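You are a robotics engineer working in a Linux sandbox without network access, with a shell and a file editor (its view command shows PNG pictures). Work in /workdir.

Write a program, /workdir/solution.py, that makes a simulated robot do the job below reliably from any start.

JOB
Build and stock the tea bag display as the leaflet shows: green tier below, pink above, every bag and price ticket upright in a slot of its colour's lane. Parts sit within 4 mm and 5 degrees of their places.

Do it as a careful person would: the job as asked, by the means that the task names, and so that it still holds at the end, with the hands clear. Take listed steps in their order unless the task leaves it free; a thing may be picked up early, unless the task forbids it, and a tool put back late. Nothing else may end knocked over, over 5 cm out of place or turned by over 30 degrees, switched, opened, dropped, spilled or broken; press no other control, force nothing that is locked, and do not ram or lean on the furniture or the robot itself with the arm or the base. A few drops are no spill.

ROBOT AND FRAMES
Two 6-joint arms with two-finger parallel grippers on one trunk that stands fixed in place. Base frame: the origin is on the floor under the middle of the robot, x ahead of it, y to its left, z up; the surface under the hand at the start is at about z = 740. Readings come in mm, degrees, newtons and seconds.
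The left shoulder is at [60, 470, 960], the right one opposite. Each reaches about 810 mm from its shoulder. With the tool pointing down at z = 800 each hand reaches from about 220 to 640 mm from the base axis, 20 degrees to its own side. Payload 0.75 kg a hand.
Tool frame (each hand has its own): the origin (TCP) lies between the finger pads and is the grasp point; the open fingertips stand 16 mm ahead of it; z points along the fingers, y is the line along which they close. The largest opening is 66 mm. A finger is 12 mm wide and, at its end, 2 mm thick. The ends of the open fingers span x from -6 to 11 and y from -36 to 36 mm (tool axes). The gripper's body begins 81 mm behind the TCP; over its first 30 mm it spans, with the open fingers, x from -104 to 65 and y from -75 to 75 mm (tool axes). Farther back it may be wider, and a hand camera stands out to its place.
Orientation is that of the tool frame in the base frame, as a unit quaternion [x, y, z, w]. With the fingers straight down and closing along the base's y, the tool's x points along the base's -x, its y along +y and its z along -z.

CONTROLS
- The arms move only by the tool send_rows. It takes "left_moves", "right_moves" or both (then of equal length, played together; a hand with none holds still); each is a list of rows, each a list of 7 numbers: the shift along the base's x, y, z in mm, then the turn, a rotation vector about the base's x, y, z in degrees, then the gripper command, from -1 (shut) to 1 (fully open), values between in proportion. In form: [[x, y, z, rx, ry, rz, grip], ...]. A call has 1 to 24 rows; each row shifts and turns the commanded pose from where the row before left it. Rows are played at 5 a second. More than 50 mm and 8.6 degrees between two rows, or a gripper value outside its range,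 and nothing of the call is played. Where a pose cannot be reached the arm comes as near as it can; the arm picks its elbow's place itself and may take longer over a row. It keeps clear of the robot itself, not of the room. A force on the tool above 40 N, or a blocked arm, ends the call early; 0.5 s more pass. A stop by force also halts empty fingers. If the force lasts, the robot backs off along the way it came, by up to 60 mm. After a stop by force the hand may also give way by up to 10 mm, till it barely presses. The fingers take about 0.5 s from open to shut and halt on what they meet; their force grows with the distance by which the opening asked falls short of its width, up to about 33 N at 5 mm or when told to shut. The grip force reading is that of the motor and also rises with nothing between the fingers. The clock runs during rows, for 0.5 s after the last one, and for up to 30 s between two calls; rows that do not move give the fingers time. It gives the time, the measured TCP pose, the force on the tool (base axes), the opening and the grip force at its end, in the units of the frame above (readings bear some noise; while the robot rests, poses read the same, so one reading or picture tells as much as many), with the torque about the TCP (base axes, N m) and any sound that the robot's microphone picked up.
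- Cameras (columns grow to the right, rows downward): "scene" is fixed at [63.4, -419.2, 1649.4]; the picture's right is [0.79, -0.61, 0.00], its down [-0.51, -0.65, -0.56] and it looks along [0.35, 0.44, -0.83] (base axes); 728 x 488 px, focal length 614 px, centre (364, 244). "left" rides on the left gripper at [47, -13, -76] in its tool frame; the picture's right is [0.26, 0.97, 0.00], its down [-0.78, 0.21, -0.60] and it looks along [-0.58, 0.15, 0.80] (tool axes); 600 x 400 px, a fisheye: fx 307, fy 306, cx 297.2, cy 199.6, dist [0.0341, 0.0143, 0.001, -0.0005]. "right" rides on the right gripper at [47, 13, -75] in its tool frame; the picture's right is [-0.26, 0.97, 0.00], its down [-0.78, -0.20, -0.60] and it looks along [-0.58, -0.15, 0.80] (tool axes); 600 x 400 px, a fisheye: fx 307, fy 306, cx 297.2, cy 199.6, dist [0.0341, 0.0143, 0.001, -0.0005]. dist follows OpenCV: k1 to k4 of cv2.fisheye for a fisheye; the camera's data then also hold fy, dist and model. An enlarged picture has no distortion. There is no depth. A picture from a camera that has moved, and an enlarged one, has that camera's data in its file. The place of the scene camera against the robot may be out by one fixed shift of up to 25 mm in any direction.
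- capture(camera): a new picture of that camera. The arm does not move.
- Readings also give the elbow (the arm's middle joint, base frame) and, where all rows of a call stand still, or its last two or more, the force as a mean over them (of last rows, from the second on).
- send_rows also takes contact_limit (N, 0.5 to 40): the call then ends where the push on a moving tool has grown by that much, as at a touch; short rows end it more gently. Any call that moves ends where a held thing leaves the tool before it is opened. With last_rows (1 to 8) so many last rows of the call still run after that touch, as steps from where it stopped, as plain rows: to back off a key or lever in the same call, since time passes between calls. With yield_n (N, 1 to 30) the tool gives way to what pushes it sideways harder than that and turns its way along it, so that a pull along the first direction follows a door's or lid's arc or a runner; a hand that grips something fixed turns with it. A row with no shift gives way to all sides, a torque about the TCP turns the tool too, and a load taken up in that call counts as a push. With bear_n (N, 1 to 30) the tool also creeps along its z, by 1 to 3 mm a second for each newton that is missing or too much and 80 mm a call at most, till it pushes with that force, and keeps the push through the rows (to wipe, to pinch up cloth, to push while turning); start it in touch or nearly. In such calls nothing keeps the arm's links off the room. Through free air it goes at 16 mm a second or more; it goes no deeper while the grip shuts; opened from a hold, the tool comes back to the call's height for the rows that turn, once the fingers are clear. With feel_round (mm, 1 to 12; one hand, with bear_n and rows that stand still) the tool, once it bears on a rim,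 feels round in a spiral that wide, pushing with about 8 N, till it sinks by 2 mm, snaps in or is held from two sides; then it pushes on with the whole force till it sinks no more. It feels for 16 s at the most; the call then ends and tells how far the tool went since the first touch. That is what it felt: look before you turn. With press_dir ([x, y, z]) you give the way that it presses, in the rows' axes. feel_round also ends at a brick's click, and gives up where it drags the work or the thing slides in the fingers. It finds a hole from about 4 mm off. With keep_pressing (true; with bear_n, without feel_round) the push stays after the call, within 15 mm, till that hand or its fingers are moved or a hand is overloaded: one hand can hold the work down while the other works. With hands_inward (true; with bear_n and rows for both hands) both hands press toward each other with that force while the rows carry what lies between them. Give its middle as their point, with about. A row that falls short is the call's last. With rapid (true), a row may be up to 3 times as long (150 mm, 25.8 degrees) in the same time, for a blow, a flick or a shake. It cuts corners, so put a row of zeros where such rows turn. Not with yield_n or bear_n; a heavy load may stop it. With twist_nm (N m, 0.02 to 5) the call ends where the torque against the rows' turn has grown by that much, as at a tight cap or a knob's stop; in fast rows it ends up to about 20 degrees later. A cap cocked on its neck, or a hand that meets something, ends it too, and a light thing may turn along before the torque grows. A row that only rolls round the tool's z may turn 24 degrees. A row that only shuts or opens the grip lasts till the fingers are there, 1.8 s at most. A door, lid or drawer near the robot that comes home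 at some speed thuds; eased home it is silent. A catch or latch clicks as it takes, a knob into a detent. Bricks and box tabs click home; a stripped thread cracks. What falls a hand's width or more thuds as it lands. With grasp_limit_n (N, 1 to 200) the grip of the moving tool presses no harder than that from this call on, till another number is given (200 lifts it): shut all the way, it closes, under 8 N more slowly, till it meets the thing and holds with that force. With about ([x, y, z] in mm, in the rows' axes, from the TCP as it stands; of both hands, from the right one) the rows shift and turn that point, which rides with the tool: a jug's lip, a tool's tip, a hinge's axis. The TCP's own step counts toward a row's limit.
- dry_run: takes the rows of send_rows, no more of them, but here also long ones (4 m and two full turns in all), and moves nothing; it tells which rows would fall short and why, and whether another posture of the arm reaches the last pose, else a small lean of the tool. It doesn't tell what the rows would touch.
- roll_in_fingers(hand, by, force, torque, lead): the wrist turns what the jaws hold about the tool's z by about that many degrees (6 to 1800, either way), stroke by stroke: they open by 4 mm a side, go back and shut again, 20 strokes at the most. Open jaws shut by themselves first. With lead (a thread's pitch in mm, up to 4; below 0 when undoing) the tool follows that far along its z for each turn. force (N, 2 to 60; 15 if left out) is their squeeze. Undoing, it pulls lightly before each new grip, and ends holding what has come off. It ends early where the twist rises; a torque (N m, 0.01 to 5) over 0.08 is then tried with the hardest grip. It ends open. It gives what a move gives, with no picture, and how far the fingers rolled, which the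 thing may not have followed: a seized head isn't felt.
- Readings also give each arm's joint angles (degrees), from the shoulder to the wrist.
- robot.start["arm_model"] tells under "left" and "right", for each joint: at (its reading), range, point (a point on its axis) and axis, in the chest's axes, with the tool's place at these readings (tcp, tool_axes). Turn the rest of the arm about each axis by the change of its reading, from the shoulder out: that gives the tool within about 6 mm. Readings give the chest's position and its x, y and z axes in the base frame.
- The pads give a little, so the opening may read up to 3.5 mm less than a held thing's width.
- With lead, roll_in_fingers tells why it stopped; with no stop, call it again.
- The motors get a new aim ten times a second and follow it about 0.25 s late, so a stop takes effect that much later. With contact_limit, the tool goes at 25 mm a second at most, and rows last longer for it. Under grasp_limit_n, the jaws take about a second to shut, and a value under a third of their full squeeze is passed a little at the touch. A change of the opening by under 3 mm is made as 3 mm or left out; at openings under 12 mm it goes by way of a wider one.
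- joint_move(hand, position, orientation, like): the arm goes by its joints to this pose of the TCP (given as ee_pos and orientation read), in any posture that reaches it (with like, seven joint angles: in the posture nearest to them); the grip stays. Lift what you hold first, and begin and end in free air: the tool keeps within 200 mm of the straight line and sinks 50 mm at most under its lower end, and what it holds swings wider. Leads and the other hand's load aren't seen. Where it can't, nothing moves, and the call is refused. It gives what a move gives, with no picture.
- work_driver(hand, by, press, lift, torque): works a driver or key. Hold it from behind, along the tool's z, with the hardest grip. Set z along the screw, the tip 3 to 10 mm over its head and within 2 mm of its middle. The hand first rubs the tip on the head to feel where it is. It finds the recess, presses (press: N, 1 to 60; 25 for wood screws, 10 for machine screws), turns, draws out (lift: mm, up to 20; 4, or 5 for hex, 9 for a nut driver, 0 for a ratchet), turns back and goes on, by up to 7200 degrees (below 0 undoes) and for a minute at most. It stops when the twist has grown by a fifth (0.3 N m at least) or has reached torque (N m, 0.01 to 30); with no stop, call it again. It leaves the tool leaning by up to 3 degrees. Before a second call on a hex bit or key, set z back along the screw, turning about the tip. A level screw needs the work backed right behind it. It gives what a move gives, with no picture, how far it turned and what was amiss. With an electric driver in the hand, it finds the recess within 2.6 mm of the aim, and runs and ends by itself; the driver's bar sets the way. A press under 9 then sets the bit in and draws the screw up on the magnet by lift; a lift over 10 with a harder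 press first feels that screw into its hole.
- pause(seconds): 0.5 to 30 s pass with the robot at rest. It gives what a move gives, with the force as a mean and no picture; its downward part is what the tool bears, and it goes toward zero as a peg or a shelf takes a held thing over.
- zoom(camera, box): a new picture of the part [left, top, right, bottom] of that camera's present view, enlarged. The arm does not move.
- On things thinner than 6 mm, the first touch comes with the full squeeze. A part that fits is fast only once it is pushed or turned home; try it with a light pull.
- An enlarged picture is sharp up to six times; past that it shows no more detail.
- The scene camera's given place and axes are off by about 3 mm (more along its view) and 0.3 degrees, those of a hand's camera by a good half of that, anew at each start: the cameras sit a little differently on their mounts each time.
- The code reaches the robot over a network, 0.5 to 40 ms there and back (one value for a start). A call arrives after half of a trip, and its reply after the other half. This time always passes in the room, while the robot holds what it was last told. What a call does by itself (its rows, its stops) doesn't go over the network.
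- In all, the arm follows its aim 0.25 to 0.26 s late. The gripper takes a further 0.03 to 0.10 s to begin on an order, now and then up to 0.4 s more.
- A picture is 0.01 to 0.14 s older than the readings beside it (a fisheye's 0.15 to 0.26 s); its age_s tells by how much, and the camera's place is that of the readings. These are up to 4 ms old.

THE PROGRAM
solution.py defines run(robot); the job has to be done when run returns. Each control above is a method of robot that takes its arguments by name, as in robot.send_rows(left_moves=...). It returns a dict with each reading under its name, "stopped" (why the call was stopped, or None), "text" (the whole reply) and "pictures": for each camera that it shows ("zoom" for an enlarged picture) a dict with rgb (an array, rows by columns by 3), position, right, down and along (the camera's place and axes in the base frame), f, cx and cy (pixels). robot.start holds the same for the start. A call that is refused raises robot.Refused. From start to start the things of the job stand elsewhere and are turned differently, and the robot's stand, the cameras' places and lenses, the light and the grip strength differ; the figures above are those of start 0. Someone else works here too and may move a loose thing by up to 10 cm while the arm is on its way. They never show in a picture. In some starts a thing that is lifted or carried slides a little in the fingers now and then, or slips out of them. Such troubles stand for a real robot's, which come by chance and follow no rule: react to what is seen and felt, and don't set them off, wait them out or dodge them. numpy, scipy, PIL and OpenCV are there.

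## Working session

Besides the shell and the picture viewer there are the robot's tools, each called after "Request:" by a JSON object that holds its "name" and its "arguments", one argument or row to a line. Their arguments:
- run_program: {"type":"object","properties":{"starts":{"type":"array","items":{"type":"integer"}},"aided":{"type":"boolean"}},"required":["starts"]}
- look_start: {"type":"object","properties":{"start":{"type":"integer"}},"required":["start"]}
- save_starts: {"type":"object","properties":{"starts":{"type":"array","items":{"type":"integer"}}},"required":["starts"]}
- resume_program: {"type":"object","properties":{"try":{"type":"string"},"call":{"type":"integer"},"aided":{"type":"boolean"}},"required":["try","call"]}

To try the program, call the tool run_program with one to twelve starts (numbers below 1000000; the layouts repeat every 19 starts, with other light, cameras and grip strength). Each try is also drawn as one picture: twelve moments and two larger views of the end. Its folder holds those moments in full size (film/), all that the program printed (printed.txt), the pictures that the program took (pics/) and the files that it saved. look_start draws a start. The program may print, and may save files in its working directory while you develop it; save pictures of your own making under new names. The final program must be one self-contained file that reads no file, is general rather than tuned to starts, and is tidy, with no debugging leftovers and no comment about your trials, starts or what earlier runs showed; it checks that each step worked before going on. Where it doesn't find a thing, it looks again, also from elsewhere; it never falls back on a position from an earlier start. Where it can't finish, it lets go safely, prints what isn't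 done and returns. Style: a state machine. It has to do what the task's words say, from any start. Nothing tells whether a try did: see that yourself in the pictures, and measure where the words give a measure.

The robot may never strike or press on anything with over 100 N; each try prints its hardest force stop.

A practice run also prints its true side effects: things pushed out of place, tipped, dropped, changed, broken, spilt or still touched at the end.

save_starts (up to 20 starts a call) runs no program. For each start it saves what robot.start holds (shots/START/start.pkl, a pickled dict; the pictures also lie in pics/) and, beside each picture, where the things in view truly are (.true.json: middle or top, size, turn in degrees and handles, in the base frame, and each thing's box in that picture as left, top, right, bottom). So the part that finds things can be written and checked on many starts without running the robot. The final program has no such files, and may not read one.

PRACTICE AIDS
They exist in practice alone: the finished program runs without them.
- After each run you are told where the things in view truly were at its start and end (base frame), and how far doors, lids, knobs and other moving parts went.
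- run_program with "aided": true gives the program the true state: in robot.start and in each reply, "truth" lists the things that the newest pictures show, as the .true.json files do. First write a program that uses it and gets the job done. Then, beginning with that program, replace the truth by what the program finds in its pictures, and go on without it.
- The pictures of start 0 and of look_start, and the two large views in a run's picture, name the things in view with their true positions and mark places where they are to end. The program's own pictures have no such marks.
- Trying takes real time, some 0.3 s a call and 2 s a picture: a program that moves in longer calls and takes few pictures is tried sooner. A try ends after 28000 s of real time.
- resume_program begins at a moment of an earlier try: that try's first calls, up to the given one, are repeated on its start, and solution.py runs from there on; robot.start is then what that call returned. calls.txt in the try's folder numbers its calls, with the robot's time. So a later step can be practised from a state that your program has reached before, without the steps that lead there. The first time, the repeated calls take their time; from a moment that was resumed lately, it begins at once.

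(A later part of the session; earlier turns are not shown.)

```bash
cd /workdir; cat src/c_parts.py src/d_arm.py
```

```text
# ---------------------------------------------------------------- the things (x to the back, y to the left)

TABLE_Z = 740.0
LANES = {"red": 83.0, "yellow": 0.0, "blue": -83.0}
TAGS = tuple(LANES)
SOCKETS = [(x, y) for y in (145.0, -145.0) for x in (50.0, -50.0)]
STOREY = 139.0
ON_TABLE = np.array([1, 1, 0, 0, 0, 0.4])


@dataclass(frozen=True)
class Kind:
    """How one kind of part is handled. Its faces are pinched, along its own x."""

    name: str
    grip_height: float
    thickness: float
    opening: float
    squeeze: float
    rise: float
    offsets: tuple = (0,)
    spins: tuple = (0,)


BAG = Kind("tea bag", 100, 8, 28, 14, 32)
POST = Kind("post", 125, 20, 38, 20, 38, spins=tuple(range(0, 360, 20)))
TICKET = Kind("price ticket", 49, 2.5, 18, 12, 28)
TIER = Kind("tier", 44, 30, 43, 200, 32, offsets=(0, 11, -11, 72, -72, 83, -83))


class Thing(Body):
    """A part, or a holder of parts. Its hull is what the hands and their loads keep clear of."""

    def __init__(self, name, shape, hull, marks=(), kind=None, colour=None):
        super().__init__(name, shape, np.eye(4))
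        self.hull, self.marks, self.kind, self.colour = hull, list(marks), kind, colour
        self.seats, self.seat, self.checked, self.found = [], None, False, False

    def __str__(self):
        return self.name if self.colour is None else f"{self.colour} {self.name}"

    def family(self):
        return [self] + [t for seat in self.seats if seat.part for t in seat.part.family()]

    def sit_on(self, seat):
        if self.seat is not None:
            self.seat.part = None
        self.seat, self.checked = seat, False
        if seat is not None:
            seat.part = self

    def add_seat(self, kind, place, depth, colour=None):
        self.seats.append(Seat(self, kind, pose(place), depth, colour))


@dataclass(eq=False)
class Seat:
    """A place for one part: on a holder, or on the table."""

    holder: Thing
    kind: Kind
    place: np.ndarray
    depth: float
    colour: str = None
    part: Thing = None

    def world(self):
        return self.place if self.holder is None else self.holder.world() @ self.place

    def suits(self, part):
        return part.kind is self.kind and part.colour == self.colour

    def filled(self):
        return self.part is not None and self.suits(self.part) and self.part.checked


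def block(half_x, half_y, top):
    return Shape().box((-half_x, half_x), (-half_y, half_y), (0, top), "hidden", False).done()


def make_tier(colour):
    shape = Shape()
    for x, y in SOCKETS:
        shape.cylinder(x, y, 15.55, (17.9 if colour == "green" else 0, 40), colour)
        if colour == "green":
            shape.cylinder(x, y, 14.5, (0, 17.9), "black", False)
    for side in (1, -1):
        shape.box((side * 52, side * 63.95), (-131.9, 131.9), (15.3, 28.5), colour)
        shape.box((-40, 40), (side * 130, side * 149.9), (14.8, 28.9), colour)
    shape.box((-53, 53), (-131, 131), (18, 22), colour, False)
    for lane, y in LANES.items():
        shape.box((-9.4, 9.4), (y - 29.9, y + 29.9), (22.2, 41.9), lane)
        for side in (1, -1):
            shape.box((side * 12, side * 38), (y - 40, y + 40), (22, 42), colour, False)
        if colour == "pink":
            shape.box((-64.1, -53), (y - 29.3, y + 29.3), (28.5, 39.8), colour)
        else:
            shape.box((-64.4, -63), (y - 31, y + 31), (15, 28.8), "hidden", False)
    marks = [(0, y + along, 42, (lane,), 2) for lane, y in LANES.items() for along in (-18, 0, 18)]
    marks += [(x, y, 30, (colour,), 1) for x in (-57, -25, 25, 57) for y in (-140, -83, 0, 83, 140)]
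    tier = Thing("tier", shape.done(), block(65.5, 160.5, 43), marks, TIER, colour)
    for x in (25, -25):
        for lane, y in LANES.items():
            tier.add_seat(BAG, (x, y, 22.5), 19.5, lane)
    if colour == "green":
        for x, y in SOCKETS:
            tier.add_seat(POST, (x, y, 22), 18)
        tier.add_seat(TIER, (0, 0, STOREY), 18, "pink")
    else:
        for lane, y in LANES.items():
            tier.add_seat(TICKET, (-58.5, y, 29), 11, lane)
    return tier


def part_shape(kind, colour):
    if kind is BAG:
        shape = Shape().box((-3.9, 3.9), (-20.7, 20.7), (78.3, 103.5), colour)
        shape.box((-1, 1), (-35, 35), (0, 100), "white", False)
        return shape.box((-6, 6), (-30, 30), (0, 65), "white", False).done()
    if kind is POST:
        return Shape().cylinder(0, 0, 10.05, (3, 132), colour).done()
    return Shape().box((-1.15, 1.15), (-24.6, 24.6), (0, 50), colour).done()


def make_part(kind):
    if kind is BAG:
        hull = Shape().box((-8, 8), (-36, 36), (0, 80), "hidden").box((-4, 4), (-36, 36), (80, 107), "hidden").done()
    elif kind is POST:
        hull = Shape().cylinder(0, 0, 10, (0, 135), "hidden").done()
    else:
        hull = block(1.5, 25, 50)
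    return Thing(kind.name, part_shape(kind, "white"), hull, kind=kind)


def part_marks(kind, x, y, z):
    """What a part that stands at (x, y, z) on a holder looks like, whatever its colour."""
    if kind is BAG:
        return [(x, y + side, z + 100, TAGS, 1) for side in (-12, 12)]
    if kind is POST:
        return [(x, y, z + height, ("white",), 1) for height in (45, 90, 130)]
    return [(x, y + side, z + height, TAGS, 0.5) for side in (-18, 0, 18) for height in (30, 47)]


def make_caddy():
    shape = Shape().box((-135.7, 135.7), (-46.3, 46.3), (0, 1), "white")
    places = (np.arange(6) - 2.5) * 46
    for x in places:
        shape.box((x - 13, x + 13), (-40.3, 40.3), (1, 23.6), "white")
    marks = [(x, y, 12, ("white",), 0.25) for x in places for y in (-36, 36)]
    caddy = Thing("caddy", shape.done(), block(136, 46, 26), marks)
    for x in places:
        caddy.add_seat(BAG, (x, 0, 6), 20)
    return caddy


def make_post_stand():
    shape = Shape().box((-45, 45), (-45, 45), (0, 8), "brown", False)
    places = [(x, y) for x in (-24, 24) for y in (-24, 24)]
    for x, y in places:
        shape.cylinder(x, y, 16, (0, 32), "brown", False)
    marks = [(x, y, 10, ("brown",), 0.4) for x in (-42, 0, 42) for y in (-42, 0, 42)]
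    marks += [(x, y, 138, ("white",), -0.5) for x, y in ((-55, 0), (55, 0), (0, 55), (0, -55), (0, 0))]
    stand = Thing("post stand", shape.done(), block(45, 45, 32), marks)
    for x, y in places:
        stand.add_seat(POST, (x, y, 8), 24)
    return stand


def make_ticket_stand():
    shape = Shape().box((-58, 58), (-32, 32), (0, 6), "brown", False)
    places = (-44, 0, 44)
    for x in places:
        shape.box((x - 5, x + 5), (-29, 29), (0, 19), "brown", False)
    marks = [(x, y, 30, ("brown",), 0.5) for x in places for y in (-38, 38)]
    stand = Thing("ticket stand", shape.done(), block(58, 32, 20), marks)
    for x in places:
        stand.add_seat(TICKET, (x, 0, 8), 12)
    return stand


def make_leaflet():
    """The room taken by the leaflet, which leans back from its foot."""
    hull = Shape()
    for low in range(0, 320, 40):
        hull.box((low * 0.2, 140), (-225, 225), (low, low + 40), "hidden", False)
    return Thing("leaflet", None, hull.done())


# ---------------------------------------------------------------- the arms

class Trouble(Exception):
    """Something did not go as planned."""


def spin(axis, degrees):
    c, s = np.cos(np.radians(degrees)), np.sin(np.radians(degrees))
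    if axis == "y":
        return np.array([[c, 0, s], [0, 1, 0], [-s, 0, c]])
    return np.array([[c, -s, 0], [s, c, 0], [0, 0, 1]])


class Linkage:
    """An arm's kinematics. Joints: swing, shoulder, elbow, forearm, wrist, roll.

    `errors` are those of the six joints' zeros, the shoulder's place and the three lengths.
    """

    USED = [0, 1, 3, 4, 5, 6]

    def __init__(self, start, side):
        model = start["arm_model"][side]
        points, at = np.array(model["point"])[self.USED], np.array(model["at"])[self.USED]
        self.limits = np.array(model["range"])[self.USED]
        self.sign = float(np.sign(model["axis"][0][2]))
        self.shoulder = points[1] + start["chest position"]
        upper = points[2] - points[1]
        self.lengths = np.array([norm(upper), norm(points[4] - points[2]), norm(model["tcp"] - points[4])])
        outward = upper @ spin("z", self.sign * at[0])[:, 0]
        self.kink = np.degrees(np.arctan2(outward, upper[2])) - at[1]
        self.errors = np.zeros(12)

    def chain(self, joints):
        """Shoulder, elbow, wrist and TCP; the tool's pose; the joints' axes."""
        q, lengths = joints + self.errors[:6], self.lengths + self.errors[9:]
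        base = spin("z", self.sign * q[0])
        fore = base @ spin("y", q[1] + q[2]) @ spin("z", self.sign * q[3])
        tool = fore @ spin("y", q[4]) @ spin("z", self.sign * q[5])
        links = np.array([base @ spin("y", q[1] + self.kink)[:, 2], fore[:, 2], tool[:, 2]]) * lengths[:, None]
        points = np.cumsum(np.vstack([self.shoulder + self.errors[6:9], links]), 0)
        axes = np.array([self.sign * UP, base[:, 1], base[:, 1], self.sign * fore[:, 2], fore[:, 1],
                         self.sign * tool[:, 2]])
        return points, pose(points[3], tool), axes

    def forward(self, joints):
        return self.chain(joints)[1]

    def solve(self, tool):
        """Joint angles with the elbow up and the wrist bent downward, or None if out of reach."""
        upper, fore, last = self.lengths + self.errors[9:]
        wrist = tool[:3, 3] - tool[:3, 2] * last - self.shoulder - self.errors[6:9]
        bend = (wrist @ wrist - upper ** 2 - fore ** 2) / (2 * upper * fore)
        if abs(bend) >= 1:
            return None
        bend = np.arccos(bend)
        swing = np.degrees(np.arctan2(wrist[1], wrist[0]))
        lean = np.degrees(np.arccos(wrist[2] / norm(wrist)) - np.arctan2(fore * np.sin(bend), upper + fore * np.cos(bend)))
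        rest = (spin("z", swing) @ spin("y", lean + np.degrees(bend))).T @ tool[:3, :3]
        forearm, roll = np.degrees([np.arctan2(rest[1, 2], rest[0, 2]), np.arctan2(rest[2, 1], -rest[2, 0])])
        return np.array([self.sign * swing, lean - self.kink, np.degrees(bend) + self.kink, self.sign * forearm,
                         np.degrees(np.arccos(np.clip(rest[2, 2], -1, 1))), self.sign * roll]) - self.errors[:6]

    def slack(self, joints):
        """Degrees to the nearest joint limit or singular posture."""
        if joints is None:
            return -np.inf
        return min((joints - self.limits[:, 0]).min(), (self.limits[:, 1] - joints).min(),
                   (joints[2] - self.kink - 14) / 2, (joints[4] - 15) / 3, (100 - abs(joints[3])) / 3)


class Arm(Body):
    """One arm with its hand and camera. The errors of its linkage are learnt from every picture."""

    unknowns = 12
    ERROR_SPREAD = [1.5, 0.6, 0.6, 3.5, 2.0, 3.5, 4, 2, 1.5, 2, 2, 1]
    HAND_SPREAD = np.array([0.4, 0.4, 0.5, 0.13, 0.13, 0.13])
    PLAY = np.array([0.3, 0.68, 0.5, 0.16, 0.16, 0.32])
    LEARNING = np.array([0.6, 0.8, 0.7, 0.4, 0.4, 0.5])

    def __init__(self, robot, side, belief):
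        self.robot, self.side, self.belief = robot, side, belief
        self.nominal, self.link = Linkage(robot.start, side), Linkage(robot.start, side)
        self.outward = -self.link.sign
        reading = self.reading(robot.start)
        self.joints, self.opening = self.nominal.solve(reading), robot.start[f"{side}_opening"]
        super().__init__(f"{side} arm", None, reading)
        picture = robot.start["pictures"][side]
        self.gains, self.mount = white_balance(picture["rgb"]), inverse(reading) @ camera_pose(picture)
        belief.add(self, self.ERROR_SPREAD)
        self.hand = belief.add(Body(f"{side} hand", None, np.eye(4), self), self.HAND_SPREAD)
        self.camera = belief.add(Body(f"{side} camera", None, self.mount, self.hand), [1.3] * 3 + [0.17] * 3)
        self.command, self.synced, self.grip = reading, False, 1.0
        self.sides, self.extra_lag = np.ones(6), np.zeros((2, 6))
        self.load = None

    def state(self):
        return self.link.errors

    def set_state(self, state, step):
        self.link.errors = state + step
        self.pose = self.link.forward(self.joints)

    def own_twists(self):
        points, _, axes = self.link.chain(self.joints)
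        axes, links = np.radians(axes), np.diff(points, axis=0)
        shifts = np.vstack([np.eye(3), links / np.linalg.norm(links, axis=1)[:, None]])
        return np.block([[np.cross(points[[0, 0, 1, 2, 2, 2]], axes), axes], [shifts, np.zeros((6, 3))]]).T

    def reading(self, reply):
        return pose(reply[f"{self.side}_ee_pos"], Rotation.from_quat(reply[f"{self.side}_orientation"]).as_matrix())

    def tool(self):
        return self.hand.world()

    def joints_for(self, tool):
        return self.link.solve(tool @ inverse(self.hand.pose))

    def view(self):
        picture = self.robot.capture(camera=self.side)["pictures"][self.side]
        self._stand_at(pose(self.nominal.forward(self.joints)[:3, 3], (camera_pose(picture) @ inverse(self.mount))[:3, :3]))
        return View(picture, self.gains, self.camera, np.eye(4))

    def _stand_at(self, reading):
        before, joints = self.pose, self.nominal.solve(reading)
        self.joints = self.joints if joints is None else joints
        self.pose = self.link.forward(self.joints)
        step = gap(before, self.pose)
        keep = np.exp(-(norm(step[:3]) + 3 * norm(step[3:])) / 120)
        self.hand.pose = pose(self.hand.pose[:3, 3] * keep, from_rotvec(rotvec(self.hand.pose[:3, :3]) * keep))
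        self.belief.fade(self.hand, keep)
        self.belief.loosen(self.hand, self.HAND_SPREAD * np.sqrt(1 - keep ** 2))

    def _take(self, reply):
        self._stand_at(self.reading(reply))
        self.opening, self.stopped = reply[f"{self.side}_opening"], reply["stopped"]
        if self.stopped:
            self.synced = False
            self.command = self.nominal.forward(self.joints + self._lag(self.joints, self.sides * 0))

    def _lag(self, joints, sides):
        """How far a joint's command has to lead it, against friction and weight."""
        points, tool, axes = self.nominal.chain(joints)
        levers = np.linalg.norm(points[1:3, :2] - points[0, :2], axis=1)
        hanging = axes @ np.cross(UP, tool[:3, 2])
        sag = np.array([0, levers[1] / 390, (levers[1] - levers[0]) / 480, 0.5 * hanging[3], 0.3 * hanging[4], 0])
        return self.PLAY * sides - sag + np.where(sides > 0, *self.extra_lag) * np.abs(sides)

    def _send(self, rows, **options):
        self._take(self.robot.send_rows(**{f"{self.side}_moves": [list(map(float, r)) for r in rows]}, **options))

    def jump(self, joints):
        """A move through free air that also tells the robot's command exactly."""
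        sides = np.where(joints == self.joints, self.sides, np.sign(joints - self.joints))
        command = self.nominal.forward(joints + self._lag(joints, sides))
        like = np.insert(joints, 2, 0.0)
        self.command, self.synced, self.sides = command, True, sides
        self._take(self.robot.joint_move(hand=self.side, position=command[:3, 3].tolist(), like=like.tolist(),
                                         orientation=Rotation.from_matrix(command[:3, :3]).as_quat().tolist()))

    def line(self, start, goal):
        """Joint angles along the straight line between two tool poses, or None if out of reach."""
        step = gap(start, goal)
        count = int(max(norm(step[:3]) / 12, norm(step[3:]) / 4)) + 2
        path = [self.joints_for(moved(start, step * t)) for t in np.linspace(0, 1, count)]
        if min(self.link.slack(q) for q in path[1:]) < 0.6 or path[0] is None:
            return None
        return np.array(path) if np.abs(np.diff(path, axis=0)).max() < 30 else None

    def _timed(self, path, pace):
        """Joint angles for the rows of one stretch: slow at both ends, at most `pace` mm a row."""
        tools = [self.nominal.forward(q) for q in path]
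        steps = np.array([gap(a, b) for a, b in zip(tools, tools[1:])])
        lengths = np.max([np.linalg.norm(steps[:, :3], axis=1), 6 * np.linalg.norm(steps[:, 3:], axis=1),
                          3 * np.abs(np.diff(path, axis=0)).max(1)], axis=0)
        along = np.r_[0, np.cumsum(lengths + 1e-9)]
        for count in itertools.count(1):
            rank = np.arange(count)
            sizes = np.minimum(np.minimum(1.5 * 2.5 ** rank, 0.25 * 2.2 ** rank[::-1]), pace)
            if sizes.sum() >= along[-1] and count > 3:
                marks = np.cumsum(sizes) / sizes.sum() * along[-1]
                return np.column_stack([np.interp(marks, along, column) for column in path.T])

    def follow(self, stretches, pace=36, free=True):
        """Moves along joint paths, leading each joint by its lag. False if the robot stopped it."""
        targets = np.vstack([self.joints] + [self._timed(path, pace) for path in stretches])
        commands, held, moving = [], self.nominal.solve(self.command), np.ptp(targets, axis=0) > 0.06
        for before, target in zip(targets, targets[1:]):
            sides = np.where(moving & (target != before), np.sign(target - before), self.sides)
            if not commands and (sides != self.sides).any():
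                commands.append(np.where(moving, before + self._lag(before, sides), held))
            self.sides = sides
            commands.append(np.where(moving, target + self._lag(target, sides), held))
        rows = []
        for joints in commands:
            command = self.nominal.forward(np.clip(joints, *self.link.limits.T))
            step = gap(self.command, command)
            count = int(max(norm(step[:3]) / 49, norm(step[3:]) / 8.5)) + 1
            rows += [[*step / count, self.grip]] * count
            self.command = command
        for part in np.array_split(rows, (len(rows) + 23) // 24):
            self._send(part)
            if self.stopped:
                return False
        if free:
            lead = np.clip(targets[-1] - self.joints, -0.5, 0.5) * moving * self.LEARNING
            self.extra_lag[(self.sides < 0) * 1, np.arange(6)] += lead
            self.extra_lag = np.clip(self.extra_lag, -0.8, 0.8)
        return True

    def move(self, goal, pace=12, free=True):
        """Takes the tool straight to a pose."""
        path = self.line(self.tool(), goal)
        if path is None:
            raise Trouble(f"the {self.name} cannot reach")
        return self.follow([path], pace, free)

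    def miss(self, goal, point):
        """How far a point (tool axes) is from where the goal pose would put it."""
        return apply(self.tool(), point) - apply(goal, point)

    def settle(self, goal, point=(0, 0, 0), within=1.0, pace=12):
        """Moves to a pose through free air and corrects until the point is in place."""
        for _ in range(4):
            if norm(self.miss(goal, point) * (1, 1, 0.5)) < within and norm(gap(self.tool(), goal)[3:]) < 0.7 * within:
                return
            if not self.move(goal, pace):
                raise Trouble(f"the {self.name} was stopped: {self.stopped}")

    def set_opening(self, opening):
        grip = opening / 33 - 1
        if abs(grip - self.grip) > 0.01:
            self.grip = grip
            self._send([[0] * 6 + [grip]])

    def shut(self, squeeze):
        self.grip = -1.0
        self._send([[0] * 6 + [-1]] * 3, grasp_limit_n=squeeze)
```

```bash
cd /workdir; cat src/e_plan.py src/f_sight.py
```

```text
# ---------------------------------------------------------------- keeping clear

def skin(low, high, spacing):
    """Points all over the surface of a box."""
    axes = [np.linspace(a, b, int(np.ceil((b - a) / spacing)) + 1) for a, b in zip(low, high)]
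    grid = np.stack(np.meshgrid(*axes, indexing="ij"), -1).reshape(-1, 3)
    return grid[(np.isclose(grid, low) | np.isclose(grid, high)).any(1)]


HAND_BODY = np.vstack([skin((-20, -75, -105), (20, 75, -81), 19), skin((20, -26, -100), (65, 26, -75), 18),
                       skin((-104, -28, -145), (-20, 28, -105), 20)])


def hand_points(opening):
    """Points on the gripper, in tool axes."""
    fingers = []
    for z in (16, 8, 0, -10, -20, -32, -44, -56, -68):
        grown = min((16 - z) / 71, 1)
        for x in np.linspace(-6 - 24 * grown, 11 + 19 * grown, 2 + int(3 * grown)):
            fingers += [(x, side * (opening / 2 + y), z) for side in (1, -1) for y in (0, 2 + 26 * grown)]
    return np.vstack([fingers, HAND_BODY])


def hull_points(thing):
    hull = thing.hull
    if len(hull.cylinders):
        radius, angles = hull.cylinders[0, 2], np.arange(8) * np.pi / 4
        return np.array([(radius * np.cos(a), radius * np.sin(a), z)
                         for a in angles for z in np.linspace(hull.low[2], hull.high[2], 10)])
    return np.vstack([skin(low, high, 15) for low, high in zip(hull.lows, hull.highs)])


def distances(things, points, radii, cap=30.0):
    """From each ball to the table or the nearest hull, up to a cap."""
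    nearest = np.minimum(points[:, 2] - TABLE_Z - radii, cap)
    for thing in things:
        hull, world = thing.hull, thing.world()
        half = np.abs(world[:3, :3]) @ (hull.high - hull.low) / 2 + cap
        off = np.abs(points - apply(world, hull.middle))
        near = np.flatnonzero((off - half).max(1) < radii)
        if len(near):
            local = apply(inverse(world), points[near])[:, None]
            out = np.maximum(hull.lows - local, local - hull.highs)
            if len(hull.cylinders):
                out[..., 0] = np.linalg.norm(local[..., :2], axis=-1) - hull.cylinders[:, 2]
                out[..., 1] = -np.inf
            apart = np.linalg.norm(np.maximum(out, 0), axis=-1) + np.minimum(out.max(-1), 0)
            nearest[near] = np.minimum(nearest[near], apart.min(1) - radii[near])
    return nearest


def clearances(arm, postures, points, things):
    """For each posture, how near the forearm and the points (tool axes) come to anything."""
    along = np.array([[0, 0.6, 0.4, 0], [0, 0.4, 0.6, 0], [0, 0.2, 0.8, 0], [0, 0, 1, 0], [0, 0, 0.7, 0.3]])
    radii = np.r_[30, 30, 38, 42, 38, np.zeros(len(points))]
    chains = [arm.link.chain(q) for q in postures]
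    balls = np.concatenate([np.vstack([along @ joints, apply(tool, points)]) for joints, tool, _ in chains])
    return distances(things, balls, np.tile(radii, len(chains))).reshape(len(chains), -1).min(1)


def sweep(start, goal):
    return np.linspace(start, goal, int(np.abs((goal - start) * (6, 6, 4, 2, 2, 2)).max() / 9) + 2)


def find_route(arm, goal, points, things, margin=8.0):
    """Stretches of joint angles that take the tool to the goal pose, clear of all things."""
    ends = [arm.tool(), goal]
    postures = [arm.joints, arm.joints_for(goal)]
    if arm.link.slack(postures[1]) < 0.6:
        raise Trouble(f"the {arm.name} cannot reach")
    needs = np.minimum(clearances(arm, postures, points, things) - 1.0, margin)
    exits = []
    for end, posture in zip(ends, postures):
        home = unit((arm.link.shoulder - end[:3, 3]) * (1, 1, 0))
        asides = [np.zeros(3)] + [way * far for way in (home, np.array([-1.0, 0, 0])) for far in (50, 110)]
        asides += [np.array([0, side * 70.0, 0]) for side in (1, -1)]
        paths = [arm.line(end, shifted(end, aside + UP * up)) for aside in asides for up in (0, 40, 80, 120, 170)]
        exits.append([np.array([posture])] + [p for p in paths[1:] if p is not None])

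    @functools.cache
    def exit_clear(end, index):
        return index == 0 or clearances(arm, exits[end][index], points, things).min() >= needs[end]

    def length(a, b):
        return norm((b - a) * (6, 5, 3, 1, 1, 1))

    def total(pair):
        out, back = exits[0][pair[0]], exits[1][pair[1]]
        return length(out[0], out[-1]) + length(out[-1], back[-1]) + length(back[-1], back[0]) + 40 * np.count_nonzero(pair)

    straight = arm.line(*ends)
    if straight is not None and norm(gap(*ends)[:3]) < 150:
        if clearances(arm, straight, points, things).min() >= needs.min():
            return [straight]
    for first, last in sorted(itertools.product(*(range(len(e)) for e in exits)), key=total):
        if exit_clear(0, first) and exit_clear(1, last):
            across = sweep(exits[0][first][-1], exits[1][last][-1])
            need = np.minimum(np.minimum(needs[0] + np.arange(len(across)) + 99 * first,
                                         needs[1] + np.arange(len(across))[::-1] + 99 * last), margin)
            if all((clearances(arm, across[part], points, things) >= need[part]).all()
                   for part in (slice(None, None, 5), slice(None))):
                return [s for s in (exits[0][first], across, exits[1][last][::-1]) if len(s) > 1]
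    raise Trouble(f"the {arm.name} finds no free way")


# ---------------------------------------------------------------- choosing a grip

@dataclass(frozen=True)
class Grip:
    """A pinch of a part's faces, with the wrist tilted to the arm's own side in their plane."""

    tilt: float
    camera_above: bool
    offset: float

    def in_part(self, kind, arm):
        down = turn("z", arm.outward * (90 if self.camera_above else -90)) @ np.diag([-1.0, 1, -1])
        return pose((0, self.offset, kind.grip_height), turn("x", -arm.outward * self.tilt) @ down)

    def cost(self):
        view = ((self.tilt - 22) / 22) ** 2 if self.camera_above else 3 + (self.tilt / 25) ** 2
        return view + (max(self.tilt - 35, 0) / 7) ** 2 + abs(self.offset) / 12


def grips_for(kind):
    return [Grip(tilt, above, offset) for offset in kind.offsets for above in (True, False)
            for tilt in (0, 8, 15, 22, 28, 34, 40, 45, 50) if kind is not TIER or tilt <= 45]


def grip_costs(arm, kind, place, things=None):
    """For each grip: how ill it suits a part at this place, and the part's best spin."""
    grips = grips_for(kind)
    costs = np.full((len(grips), len(kind.spins)), np.inf)
    points = hand_points(kind.opening)
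    for i, grip in enumerate(grips):
        found = []
        for j, degrees in enumerate(kind.spins):
            tool = place @ pose(rot=spin("z", degrees)) @ grip.in_part(kind, arm)
            postures = [arm.link.solve(t) for t in (tool, shifted(tool, UP * kind.rise))]
            slack = min(arm.link.slack(q) for q in postures)
            if slack > 1.2:
                found.append((6 / slack + (postures[0][3] / 60) ** 2 + (postures[0][5] / 200) ** 2, j, postures))
        for cost, j, postures in sorted(found, key=lambda f: f[0])[:None if things else 1]:
            if cost < costs[i].min():
                room = clearances(arm, postures, points, things).min() if things else 30.0
                costs[i, j] = cost + 8 / room if room > 2 else np.inf
    return costs.min(1), np.array(kind.spins)[costs.argmin(1)]


# ---------------------------------------------------------------- keeping track of the things

def agrees(tally, share=0.6, least=8):
    return tally[0] >= max(least, share * tally[1])


def disagrees(tally):
    return tally[1] >= 24 and tally[0] < 0.4 * tally[1]


class Table:
    """Everything on the table, and what the hands' cameras have shown of it."""

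    IN_SEAT = np.array([0.5, 0.3, 0.1, 0.15, 0.3, 0.4])

    def __init__(self):
        self.belief = Belief()
        self.green, self.pink = make_tier("green"), make_tier("pink")
        self.stores = [make_caddy(), make_caddy(), make_post_stand(), make_ticket_stand()]
        self.holders = [self.green, self.pink] + self.stores
        self.leaflet = make_leaflet()
        self.parts = []
        for holder in self.holders:
            self.belief.add(holder, ON_TABLE)
        for seat in (seat for store in self.stores for seat in store.seats):
            part = self.belief.add(make_part(seat.kind), self.IN_SEAT)
            part.pose, part.parent = seat.place, seat.holder
            part.sit_on(seat)
            self.parts.append(part)

    def things(self, without=()):
        return [t for t in self.holders + self.parts + [self.leaflet] if t.found and t not in without]

    def missing(self):
        return [holder for holder in self.holders if not holder.found]

    def targets(self, view):
        eye = view.pose()[:3, 3]
        return [t for t in self.things() if t.shape is not None and len(t.shape.rims)
                and norm(apply(t.world(), t.shape.middle) - eye) < 560 and view.may_show(t)]

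    def look(self, arm):
        """Takes a picture and corrects the belief by it; what has moved is left out of the fit."""
        self.view = view = arm.view()
        belief, targets = self.belief, self.targets(view)
        fixed = [t for t in targets if t.parent is None]
        for holder in fixed:
            belief.loosen(holder, ON_TABLE * 0.08)
        doubt = min([norm(belief.doubt(t, arm.camera, t.place())) for t in fixed], default=0)
        guess = belief.swing(view, targets, min(doubt / 2, 9)) if doubt > 4 else None
        reaches = (10, 6, 3, 1.5) if doubt > 4 else (3.5, 1.5)
        before = belief.snapshot()
        tallies = belief.fit([view], targets, reaches, guess)
        if any(disagrees(tally) for tally in tallies.values()):
            belief.restore(before)
            trusted = [t for t in targets if not disagrees(tallies[t])]
            tallies.update(belief.fit([view], trusted, reaches, guess))
        self.tallies = collections.defaultdict(lambda: np.zeros(2, int), tallies)
        return self.tallies

    def refit(self, thing, spread, pivot=None, reaches=(8, 5, 3, 1.5)):
        """Lets one thing move in the last picture. True if it then lies on its edges."""
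        before = self.belief.snapshot()
        self.belief.loosen(thing, spread, pivot)
        tallies = self.belief.fit([self.view], thing.family(), reaches)
        if not agrees(sum(tallies.values())):
            self.belief.restore(before)
            return False
        self.tallies.update(tallies)
        return True

    def locate(self, holder):
        """Searches the last picture for a holder that stands on the table."""
        view, family = self.view, holder.family()
        marks = holder.marks + [mark for seat in holder.seats if seat.part
                                for mark in part_marks(seat.kind, *seat.place[:3, 3])]
        x, y = view.on_level(view.centre, TABLE_Z)[:2]
        for score, place in candidates([view], marks, (x - 260, x + 260, y - 300, y + 300), np.arange(-60, 61, 4), 3):
            if score < 0.65 or distances(self.things(family), place[None, :3, 3] + UP * 20, np.zeros(1))[0] < 15:
                continue
            before = self.belief.snapshot()
            self.belief.put(holder, place, None, ON_TABLE * 25)
            for thing in family:
                thing.found = True
                if thing.kind in (BAG, TICKET) and not thing.checked:
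                    self.read_colour(thing)
            tallies = self.belief.fit([view], self.targets(view), (12, 8, 4, 2))
            own = [tallies.get(t, np.zeros(2)) for t in family if len(t.shape.rims)]
            if agrees(sum(own), 0.7, 34) and all(agrees(tally, 0.4, 7) for tally in own):
                self.tallies.update(tallies)
                return True
            self.belief.restore(before)
            for thing in family:
                thing.found = False
        return False

    def read_colour(self, part):
        spots = skin((-6, -14, part.kind.grip_height - 6), (6, 14, part.kind.grip_height + 2), 3)
        pixels = self.view.project(apply(part.world(), spots))
        part.colour = max(TAGS, key=lambda colour: self.view.share_at(pixels, MATERIALS.index(colour)).sum())
        part.shape = part_shape(part.kind, part.colour)
```

```bash
cd /workdir; cat src/g_job.py; cat dbg.py; cat brief.py; cat replay.py; cat mock.py; cat mont.py
```

```text
# ---------------------------------------------------------------- the job

@dataclass(eq=False)
class Task:
    """One part's way to one seat. The spins turn a round part's frame at either end."""

    arm: Arm
    part: Thing
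    seat: Seat
    grip: Grip
    spins: tuple
    cost: float


class Costs:
    """What the grips cost at each place, worked out when first asked for."""

    RELAY = 9.0

    def __init__(self, table, arms):
        self.table, self.arms = table, arms

    @functools.cache
    def at(self, arm, spot, careful, part):
        if not careful:
            return grip_costs(arm, spot.kind, spot.world())
        without = [part] + ([spot.part] if isinstance(spot, Seat) else [])
        return grip_costs(arm, spot.kind, spot.world(), self.table.things(without))

    def direct(self, part, seat, careful=(True, True), source=None, arms=None):
        tasks = []
        for arm in arms or self.arms:
            ends = [self.at(arm, spot, care, part if care else None) for spot, care in zip((source or part, seat), careful)]
            grips = grips_for(part.kind)
            total = ends[0][0] + ends[1][0] + [grip.cost() for grip in grips]
            i = int(total.argmin())
            tasks.append(Task(arm, part, seat, grips[i], (ends[0][1][i], ends[1][1][i]), total[i]))
        return min(tasks, key=lambda task: task.cost)

    def route(self, part, seat, careful=(True, True)):
        """The cost of the best way and its first leg: direct, or by a free seat that both hands reach."""
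        task = self.direct(part, seat, careful)
        best = (task.cost, task)
        for relay in seat.holder.seats if task.cost > self.RELAY else ():
            if relay.kind is seat.kind and relay.part is None and relay is not seat:
                first = self.direct(part, relay, careful)
                cost = first.cost + self.RELAY + self.direct(part, seat, careful[1:] * 2, relay).cost
                best = min(best, (cost, first), key=lambda way: way[0])
        return best


class Job:
    """The state machine. Each state does one step, checks it and returns the next state."""

    OVERVIEWS = [(420, 130), (520, 190), (460, 340), (530, 440), (450, 520), (340, 230), (490, 90), (560, 300), (480, 600), (350, 420)]
    HOVER = 10.0

    def __init__(self, robot):
        self.table = Table()
        self.belief = self.table.belief
        self.arms = [Arm(robot, side, self.belief) for side in HANDS]
        self.away = set()
        self.task = self.waiting = self.second_leg = None
        self.front = self.back = None

    def run(self):
        state = self.survey
        while state is not None:
            state = state()

    # ------------------------------------------------------------ moving about

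    def rest_pose(self, arm):
        return pose((270, arm.outward * 500, 1080)) @ Grip(22, True, 0).in_part(TIER, arm)

    def travel(self, arm, goal):
        """Takes the tool, with its load, to a pose; the other arm makes room first."""
        for other in self.away - {arm}:
            self.rest(other)
        self.away.add(arm)
        if not arm.synced:
            arm.jump(arm.joints)
        points, load = hand_points(arm.opening), arm.load.family() if arm.load else []
        if load:
            points = np.vstack([points, apply(arm.load.pose, hull_points(arm.load))])
        if not arm.follow(find_route(arm, goal, points, self.table.things(load)), 30 if load else 42):
            raise Trouble(f"the {arm.name} was stopped: {arm.stopped}")

    def rest(self, arm):
        self.travel(arm, self.rest_pose(arm))
        self.away.remove(arm)

    def overview(self, arm, x, y):
        goals = [pose((x, arm.outward * y, z)) @ Grip(32, True, 0).in_part(TIER, arm) for z in (1000, 970, 940, 910)]
        self.travel(arm, next((goal for goal in goals if arm.link.slack(arm.joints_for(goal)) > 2), goals[-1]))
        self.table.look(arm)
        for holder in self.table.missing():
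            self.table.locate(holder)

    # ------------------------------------------------------------ states: what to do

    def survey(self):
        table = self.table
        for arm in self.arms:
            arm.jump(arm.joints_for(self.rest_pose(arm)))
        for spots in (self.OVERVIEWS[:5], self.OVERVIEWS[5:]):
            for arm in self.arms:
                for spot in spots:
                    self.overview(arm, *spot)
            if not table.missing():
                table.leaflet.pose, table.leaflet.found = pose(table.green.place() + (88, 0, 0)), True
                return self.choose
        raise Trouble("not found: " + ", ".join(map(str, table.missing())))

    def stages(self):
        """The seats to fill, step by step as on the leaflet."""
        green, pink = self.table.green, self.table.pink
        steps = [(green, BAG), (green, POST), (green, TIER), (pink, BAG), (pink, TICKET)]
        return [[seat for seat in tier.seats if seat.kind is kind] for tier, kind in steps]

    def choose(self):
        if self.front is None:
            self.lay_out()
        if not self.front.filled() or self.waiting:
            return self.choose_swap
        for seats in self.stages():
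            if not all(seat.filled() for seat in seats):
                self.task = self.next_task([seat for seat in seats if not seat.filled()])
                return self.approach
        return self.finish

    def lay_out(self):
        """The display is built where the pink tier lies, in reach of both arms; that one waits behind."""
        table = self.table
        x, y = table.pink.place()[:2]

        def free_place(x, wanted):
            outline = hull_points(table.green)
            outline = outline[outline[:, 2] > 10]
            for y in sorted(np.arange(-150, 151, 3) + table.pink.place()[1], key=lambda y: abs(y - wanted)):
                points = outline + (x, y, TABLE_Z + 20) - UP * 10
                if distances([t for store in table.stores for t in store.family()], points, np.zeros(len(points))).min() > 13:
                    return flat_pose(x, y, TABLE_Z, 0)
            raise Trouble("no room for the tiers")

        self.front = Seat(None, TIER, free_place(x, 0), 0, "green")
        self.back = Seat(None, TIER, free_place(x + 146, 0), 0, "pink")

    def choose_swap(self):
        table, costs = self.table, Costs(self.table, self.arms)
        if self.front.filled():
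            self.task, self.waiting = self.waiting, None
            return self.carry
        if self.waiting:
            self.rest(self.waiting.arm)
            free = [arm for arm in self.arms if arm is not self.waiting.arm]
            self.task = costs.direct(table.green, self.front, arms=free)
        else:
            ways = [(costs.direct(table.pink, self.back, (True, False), arms=[one]),
                     costs.direct(table.green, self.front, (True, False), arms=[other]))
                    for one, other in (self.arms, self.arms[::-1])]
            self.task = self.waiting = min(ways, key=lambda way: way[0].cost + way[1].cost)[0]
        return self.approach

    def next_task(self, seats):
        costs, kind = Costs(self.table, self.arms), seats[0].kind
        if self.second_leg:
            (part, seat), self.second_leg = self.second_leg, None
            return costs.direct(part, seat)
        for seat in seats:
            if seat.part is not None and seat.suits(seat.part):
                return costs.direct(seat.part, seat)
        every = [seat for stage in self.stages() for seat in stage]
        later = [seat for seat in every if seat.kind is kind and not seat.filled()]
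        parts = [p for p in self.table.parts + [self.table.pink] if p.kind is kind and not (p.seat in every and p.seat.filled())]
        table = np.array([[min(costs.route(part, seat, (seat in seats, False))[0], 1e3) if seat.suits(part) else 1e6
                           for seat in later] for part in parts])
        pairs = [(parts[i], later[j]) for i, j in zip(*linear_sum_assignment(table)) if later[j] in seats]
        ways = [(*costs.route(part, seat), seat) for part, seat in pairs if seat.part is None]

        def urgency(way):
            cost, task, seat = way
            return np.isfinite(cost), task.seat is not seat, seat.place[0, 3], task.grip.tilt > 34, task.arm in self.away, cost

        cost, task, seat = max(ways, key=urgency)
        if task.seat is not seat:
            self.second_leg = (task.part, seat)
        return task

    # ------------------------------------------------------------ states: one part's way

    def grasp_pose(self):
        task = self.task
        return task.part.world() @ pose(rot=spin("z", task.spins[0])) @ task.grip.in_part(task.part.kind, task.arm)

    def seated_pose(self, above=0.0):
        """The tool's pose that holds the part so far above its seat."""
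        task = self.task
        return shifted(task.seat.world() @ pose(rot=spin("z", task.spins[1])) @ inverse(task.part.pose), UP * above)

    def approach(self):
        arm, part = self.task.arm, self.task.part
        if not np.isfinite(self.task.cost):
            raise Trouble(f"the {part} or its place is out of reach")
        arm.set_opening(part.kind.opening)
        self.travel(arm, shifted(self.grasp_pose(), UP * part.kind.rise))
        self.table.look(arm)
        return self.grasp

    def grasp(self):
        arm, part = self.task.arm, self.task.part
        kind = part.kind
        arm.settle(shifted(self.grasp_pose(), UP * kind.rise), within=2.5)
        arm.settle(self.grasp_pose(), within=1.5)
        arm.shut(kind.squeeze)
        if not kind.thickness - 4.5 < arm.opening < kind.thickness + 2:
            raise Trouble(f"the fingers missed the {part}")
        ideal = self.task.grip.in_part(kind, arm)
        off = inverse(ideal) @ inverse(self.grasp_pose() @ inverse(ideal)) @ arm.tool()
        slip = np.r_[off[:3, 3], rotvec(off[:3, :3])] * (1, 0, 1, 0, 1, 0)
        held = ideal @ pose(slip[:3], from_rotvec(slip[3:]))
        self.source = part.seat
        self.belief.put(part, inverse(held), arm.hand, (0.2, 0.8, 0.8, 0.6, 0.3, 0.3), ideal[:3, 3])
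        part.sit_on(None)
        arm.load = part
        return self.lift

    def lift(self):
        arm, part = self.task.arm, self.task.part
        if not arm.move(shifted(arm.tool(), UP * part.kind.rise), 10):
            raise Trouble(f"the {part} did not come up")
        self.table.look(arm)
        return self.choose if self.task is self.waiting else self.carry

    def carry(self):
        self.travel(self.task.arm, self.seated_pose(self.task.seat.depth + self.HOVER))
        return self.align

    def align(self):
        arm, part, seat = self.task.arm, self.task.part, self.task.seat
        for _ in range(3):
            self.table.look(arm)
            goal = self.seated_pose(seat.depth + self.HOVER / 2)
            off = norm(arm.miss(goal, part.pose[:3, 3])[:2])
            arm.settle(goal, part.pose[:3, 3])
            if off < 3:
                break
        return self.insert

    def insert(self):
        arm, part, seat = self.task.arm, self.task.part, self.task.seat
        for above in (seat.depth - 9, -5) if seat.depth else (-4,):
            arm.move(self.seated_pose(above), 5, free=False)
            height = arm.miss(self.seated_pose(), (0, 0, 0))[2]
            if height > max(above + 6.5, seat.depth / 2, 5):
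                raise Trouble(f"the {part} did not go in")
        return self.release

    def release(self):
        arm, part, seat = self.task.arm, self.task.part, self.task.seat
        arm.set_opening(part.kind.opening)
        arm.load = None
        part.sit_on(seat)
        spread = ON_TABLE * 3 if seat.holder is None else (0.5, 0.5, 0.5, 0.3, 0.3, 0.5)
        self.belief.put(part, seat.place, seat.holder, spread if part.kind is TIER else (1, 0.7, 1, 0.7, 1.5, 1.5))
        arm.move(shifted(arm.tool(), UP * part.kind.rise), 12)
        return self.verify

    def verify(self):
        arm, part, seat = self.task.arm, self.task.part, self.task.seat
        self.table.look(arm)
        part.checked = True
        return self.choose

    def finish(self):
        for arm in list(self.away):
            self.rest(arm)


def run(robot):
    Job(robot).run()

# ---- dev instrumentation
import pickle,traceback,time,os
np.set_printoptions(suppress=True,linewidth=220,precision=1)
LOG=open('log.txt','w'); DUMP=dict(looks=[],moves=[]); CUR={'n':0}
def say(*a): print(*a,file=LOG,flush=True)
def six(a): return np.r_[a[:3,3],rotvec(a[:3,:3])]
def draw(tb,name):
    view=tb.view; im=np.clip(view.image*min(200/view.light,1.6),0,255).astype(np.uint8)
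    for t in tb.targets(view):
        e=Edges(view,t,tb.belief.solids())
        if not len(e.points): continue
        e.search(1.5)
        for p,w,d in zip(e.predicted(),e.weight,e.misses()):
            c=(0,255,0) if w and abs(d)<max(1.5,.6*e.scale) else (255,255,0) if w else (0,255,255)
            cv2.circle(im,tuple(np.rint(p*16).astype(int)),12,c,-1,cv2.LINE_AA,4)
    cv2.putText(im,name,(4,14),0,.5,(255,255,255)); cv2.imwrite(f'L{name.split()[0]}.jpg',im[...,::-1],[1,88])
_look=Table.look
def look(s,arm,*a,**k):
    job=CUR['job']; before={b:b.world() for b in s.belief.bodies}; t0=time.process_time(); snap=s.belief.snapshot(); names=[str(b) if isinstance(b,Thing) else b.name for b in s.belief.bodies]
    r=_look(s,arm,*a,**k); n=len(DUMP['looks']); tk=job.task
    idx=lambda sn:([(st,None if p is None else s.belief.bodies.index(p)) for st,p in sn[0]],sn[1].astype(np.float32))
    DUMP['looks'].append(dict(call=CUR['n'],side=arm.side,state=CUR['state'],joints=[x.joints for x in job.arms],before=idx(snap),after=idx(s.belief.snapshot()),names=names,found=[b.found for b in s.belief.bodies],mount=arm.mount,gains=arm.gains,opening=arm.opening,part=tk and s.belief.bodies.index(tk.part)))
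    txt=f'   look {n} c{CUR["n"]} {time.process_time()-t0:.1f}s hand {gap(before[arm.hand],arm.hand.world())} all {sum(r.values(),np.zeros(2,int))}'
    bad=[f'{t}{v}' for t,v in r.items() if v[1]>=12 and v[0]<.6*v[1]]
    if tk and CUR['state'] not in('survey',):
        p=tk.part; top=(0,0,p.kind.grip_height)
        txt+=f' part {r[p]} '+(f'inhand {six(inverse(pose(top))@tk.grip.in_part(p.kind,arm)@p.pose@pose(top))} sd {s.belief.doubt(p,arm.hand,p.place())}' if arm.load else f'seat {six(inverse(p.seat.world()@pose(top))@p.world()@pose(top)) if p.seat else six(p.world())}')
    say(txt,'BAD '+' '.join(bad) if bad else ''); draw(s,f'{n:03d} {CUR["state"]} {tk.part if tk else ""}')
    return r
Table.look=look
_loc=Table.locate
def loc(s,h):
    r=_loc(s,h)
    if r: say('   located',h,six(h.pose)[[0,1,5]],[f'{t.colour} {s.tallies[t]}' for t in h.family()]); draw(s,f'{len(DUMP["looks"])-1:03d} located')
    return r
Table.locate=loc
_follow=Arm.follow
def follow(s,st,*a,**k):
    q0=s.joints; r=_follow(s,st,*a,**k); goal=s.link.forward(st[-1][-1]); f=CUR['r'][s.side+'_ft_force']
    DUMP['moves'].append(dict(side=s.side,q0=q0,goal=st[-1][-1],q=s.joints,cmd=s.nominal.solve(s.command),sides=s.sides.copy(),free=k.get('free',a[1] if len(a)>1 else True),ok=r,load=s.load and s.load.name,f=f,path=np.vstack(st)))
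    say(f'   move c{CUR["n"]} {s.side[0]} by {gap(s.link.forward(q0),goal)[:3]} off {gap(goal,s.pose)} f {np.array(f)} o {s.opening}',s.stopped or '')
    return r
Arm.follow=follow
class Spy:
    def __init__(s,r): s._r=r; s.start=r.start; s.Refused=r.Refused
    def __getattr__(s,k):
        def call(**a):
            r=getattr(s._r,k)(**a); CUR['n']+=1
            if 'stopped' in r and 'left_ee_pos' in r:
                CUR['r']=r; extra=[l for l in r['text'].split('\n') if not l.startswith(('left','right','chest','time'))]
                if extra or r['stopped']: say('   REPLY',k,extra,r['stopped'])
            if r.get('truth'): DUMP.setdefault('truth',[]).append((CUR['n'],r['truth']))
            return r
        return call
def traced(name):
    f=getattr(Job,name)
    def g(s,*a,**k):
        CUR['state']=name
        if name=='approach':
            k_=s.task; say(f'TASK {k_.arm.side} {k_.part} from {k_.part.place()} to {k_.seat.world()[:3,3]} {k_.grip} cost {k_.cost:.1f} t={CUR["r"]["time_s"]}')
        elif name not in('choose',): say(' ',name,f'c{CUR["n"]}')
        r=f(s,*a,**k)
        if name=='grasp': say('   opening',s.task.arm.opening,CUR['r'][s.task.arm.side+'_grip_force'])
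        return r
    g.__name__=name; setattr(Job,name,g)
for n_ in 'survey choose approach grasp lift carry align insert release verify finish recover'.split():
    if hasattr(Job,n_): traced(n_)
def run(robot):
    job=CUR['job']=Job(Spy(robot)); t0=time.time(); DUMP['start']={k:v for k,v in robot.start.items()}
    try: job.run()
    except Exception as e: say(traceback.format_exc()); print('EXC',CUR['state'],repr(e))
    for a in job.arms: say(a.side,np.array2string(a.link.errors,precision=2),six(inverse(a.mount)@a.camera.pose),np.array2string(a.extra_lag,precision=2))
    say('real',time.time()-t0,'cpu',time.process_time()); pickle.dump(DUMP,open('dump.pkl','wb'))
import sys,re
L=open(f'runs/{sys.argv[1]}/log.txt').read().split('\n'); out=[]; st=''
for l in L:
    if l.startswith('TASK'):
        m=re.match(r'TASK (\w)\w+ (.*) from .* to \[(.*)\] Grip\(tilt=(\d+), camera_above=(\w)\w+, offset=(-?\d+).*cost (\S+)',l); out.append(f'\n{m[1]} {m[2].replace(" tea bag","")} t{m[4]}{"" if m[5]=="T" else "v"}{"" if m[6]=="0" else " o"+m[6]}:')
    elif re.match(r'  \w',l): st=l.split()[0]; out.append(' '+st[:2].upper() if st in('grasp','align','insert') else ' *'+l.strip() if st not in('lift','carry','release','verify','survey') else '')
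    elif l.startswith('   move') and st in('grasp','align'): out.append('.')
    elif l.startswith('   move') and st=='insert': out.append(re.sub(r'\s+',' ',' '+re.search(r'off (\[\s*\S+\s+\S+\s+\S+)',l)[1]+']').replace('[ ','['))
    elif l.startswith('   opening'): out.append(' '+l.split()[1])
    elif l.startswith('   look') and st=='verify': out.append(' V'+l.split()[1]+re.sub(r'\s+',' ',l[l.index('part')+4:l.index(']',l.index('seat'))+1]).replace('[ ','['))
    elif l.startswith('   REPLY') or l.startswith('!') or 'Trouble' in l: out.append('\n    '+l.strip()[:200])
    elif l.startswith('real'): out.append('\n'+l)
print(''.join(out))
"""rebuilds the belief and the view of one look of a run"""
from dev import *
exec(src())
np.set_printoptions(suppress=True,linewidth=220,precision=2)
def six(a): return np.r_[a[:3,3],rotvec(a[:3,:3])]
class Stub:
    Refused=Exception
    def __init__(s,st): s.start=st
_D={}
def dump(run):
    if run not in _D: _D[run]=pickle.load(open(f'runs/{run}/dump.pkl','rb'))
    return _D[run]
def picfile(run,n):
    fs=sorted((f for f in glob.glob(f'runs/{run}/pics/*.png') if not os.path.basename(f).startswith('000') and ('left' in f or 'right' in f)),key=lambda f:int(os.path.basename(f).split('_')[0]))
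    return fs[n]
def load(run,n,when='after'):
    D=dump(run); L=D['looks'][n]; st=D.get('start') or pickle.load(open(f'shots/{int(run.split("start")[1])%19}/start.pkl','rb'))
    job=Job(Stub(st)); B=job.belief; states,cov=L[when]
    for a,q in zip(job.arms,L['joints']): a.joints=q
    B.restore(([(s,None if p is None else B.bodies[p]) for s,p in states],cov.astype(float)))
    for b,f,name in zip(B.bodies,L['found'],L['names']):
        b.found=f
        if isinstance(b,Thing) and b.kind in (BAG,TICKET) and name.split()[0] in TAGS: b.colour=name.split()[0]; b.shape=part_shape(b.kind,b.colour)
    arm=job.arms[HANDS.index(L['side'])]; arm.mount,arm.gains,arm.opening=L['mount'],L['gains'],L['opening']
    job.table.view=View(loadpic(picfile(run,n)),arm.gains,arm.camera,np.eye(4))
    job.table.tallies=collections.defaultdict(lambda:np.zeros(2,int))
    return job,arm,(B.bodies[L['part']] if L['part'] is not None else None)
def show(job,things=None,k=3,box=None,dots=True):
    t=job.table; es=[Edges(t.view,b,job.belief.solids()) for b in (things or t.targets(t.view))]; es=[e for e in es if len(e.points)]
    for e in es: e.search(1.5)
    im=overlay(t.view,es if dots else [],k)
    return im if box is None else im[box[1]*k:box[3]*k,box[0]*k:box[2]*k]
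"""planner-only test: perfect robot, perfect sight"""
from dev import *
import time,traceback
exec(src())
class Bot:
    Refused=Exception
    def __init__(s,st):
        s.start=st; s.p={h:pose(st[h+'_ee_pos'],Rotation.from_quat(st[h+'_orientation']).as_matrix()) for h in HANDS}; s.o={h:66 for h in HANDS}; s.calls=0; s.rows=0
    def rep(s):
        s.calls+=1; r={'stopped':None}
        for h in HANDS: r[h+'_ee_pos']=s.p[h][:3,3]; r[h+'_orientation']=Rotation.from_matrix(s.p[h][:3,:3]).as_quat(); r[h+'_opening']=s.o[h]; r[h+'_ft_force']=np.zeros(3)
        return r
    def joint_move(s,hand,position,orientation,like): s.p[hand]=pose(position,Rotation.from_quat(orientation).as_matrix()); return s.rep()
    def send_rows(s,**k):
        for h in HANDS:
            rows=k.get(h+'_moves',[]); assert len(rows)<=24; s.rows+=len(rows)
            for r in rows:
                assert norm(r[:3])<=50 and norm(r[3:6])<=8.6; s.p[h]=moved(s.p[h],np.array(r[:6])); s.o[h]=max((r[6]+1)*33,0) if r[6]>-1 else s.job.task.part.kind.thickness
        return s.rep()
Arm._lag=lambda s,q,sd:np.zeros(6)
def look(s,arm):
    s.looks+=1; s.tallies=collections.defaultdict(lambda:np.array([99,99])); return s.tallies
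Table.look=look; Table.looks=0; Table.refit=lambda *a,**k:True
def setup(n,seed=0):
    st=pickle.load(open(f'shots/{n}/start.pkl','rb')); T=json.load(open(f'shots/{n}/pics/000_scene.true.json'))['things']; rng=np.random.default_rng(n+seed)
    bot=Bot(st); job=bot.job=Job(bot); t=job.table
    fp=lambda x:flat_pose(*x['centre'][:2],740,x['yaw']+90)
    t.green.pose,t.pink.pose=fp(T[0]),fp(T[1])
    for cad,bags in zip(t.stores,(T[2:8],T[8:14])):
        c=np.mean([b['centre'] for b in bags],0); cad.pose=flat_pose(c[0],c[1],740,bags[0]['yaw']+90)
        for seat,b in zip(cad.seats,sorted(bags,key=lambda b:b['centre'][0])): seat.part.colour=b['name'].split('-')[0]
    a,b=np.array(T[14]['centre']),np.array(T[15]['centre']); u=unit(b-a); c=(a+b)/2+np.cross(u,UP)*24
    t.stores[2].pose=flat_pose(c[0],c[1],740,np.degrees(np.arctan2(u[1],u[0])))
    t.stores[3].pose=flat_pose(rng.uniform(400,600)+T[0]['centre'][0]-535,t.stores[0].place()[1]+135,740,rng.uniform(-35,35))
    for seat,c in zip(t.stores[3].seats,('blue','red','yellow')): seat.part.colour=c
    for x in t.holders+t.parts: x.found=True
    Table.locate=lambda s,h:True
    return bot,job
if __name__=='__main__':
  for n in map(int,sys.argv[1:]):
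    bot,job=setup(n); t0=time.time(); log=[]; state=job.survey
    try:
        while state:
            if state==job.approach:
                k=job.task; log.append(f"{k.arm.side[0].upper()}{(k.part.colour or 'p')[0]}{'' if k.seat.suits(k.part) else '*'}:{k.grip.tilt}{'' if k.grip.camera_above else 'v'}{'o%d'%k.grip.offset if k.grip.offset else ''}({k.cost:.0f})")
            last=state; state=state()
    except Trouble as e: log.append(f'!!! {last.__name__} {e}')
    except Exception: traceback.print_exc()
    print(n,len(log),f'{time.time()-t0:.0f}s calls {bot.calls} rows {bot.rows}',job.front.place[:2,3].round(),' '.join(log),flush=True)
import sys
from PIL import Image
def mont(files,out,cols=2,scale=1.0):
    ims=[Image.open(f).convert('RGB') for f in files]
    if scale!=1: ims=[i.resize((int(i.width*scale),int(i.height*scale)),Image.LANCZOS) for i in ims]
    w=max(i.width for i in ims);h=max(i.height for i in ims)
    rows=(len(ims)+cols-1)//cols
    M=Image.new('RGB',(w*cols,h*rows))
    for j,im in enumerate(ims): M.paste(im,(w*(j%cols),h*(j//cols)))
    M.save(out)
if __name__=='__main__':
    mont(sys.argv[4:],sys.argv[1],int(sys.argv[2]),float(sys.argv[3]))
```

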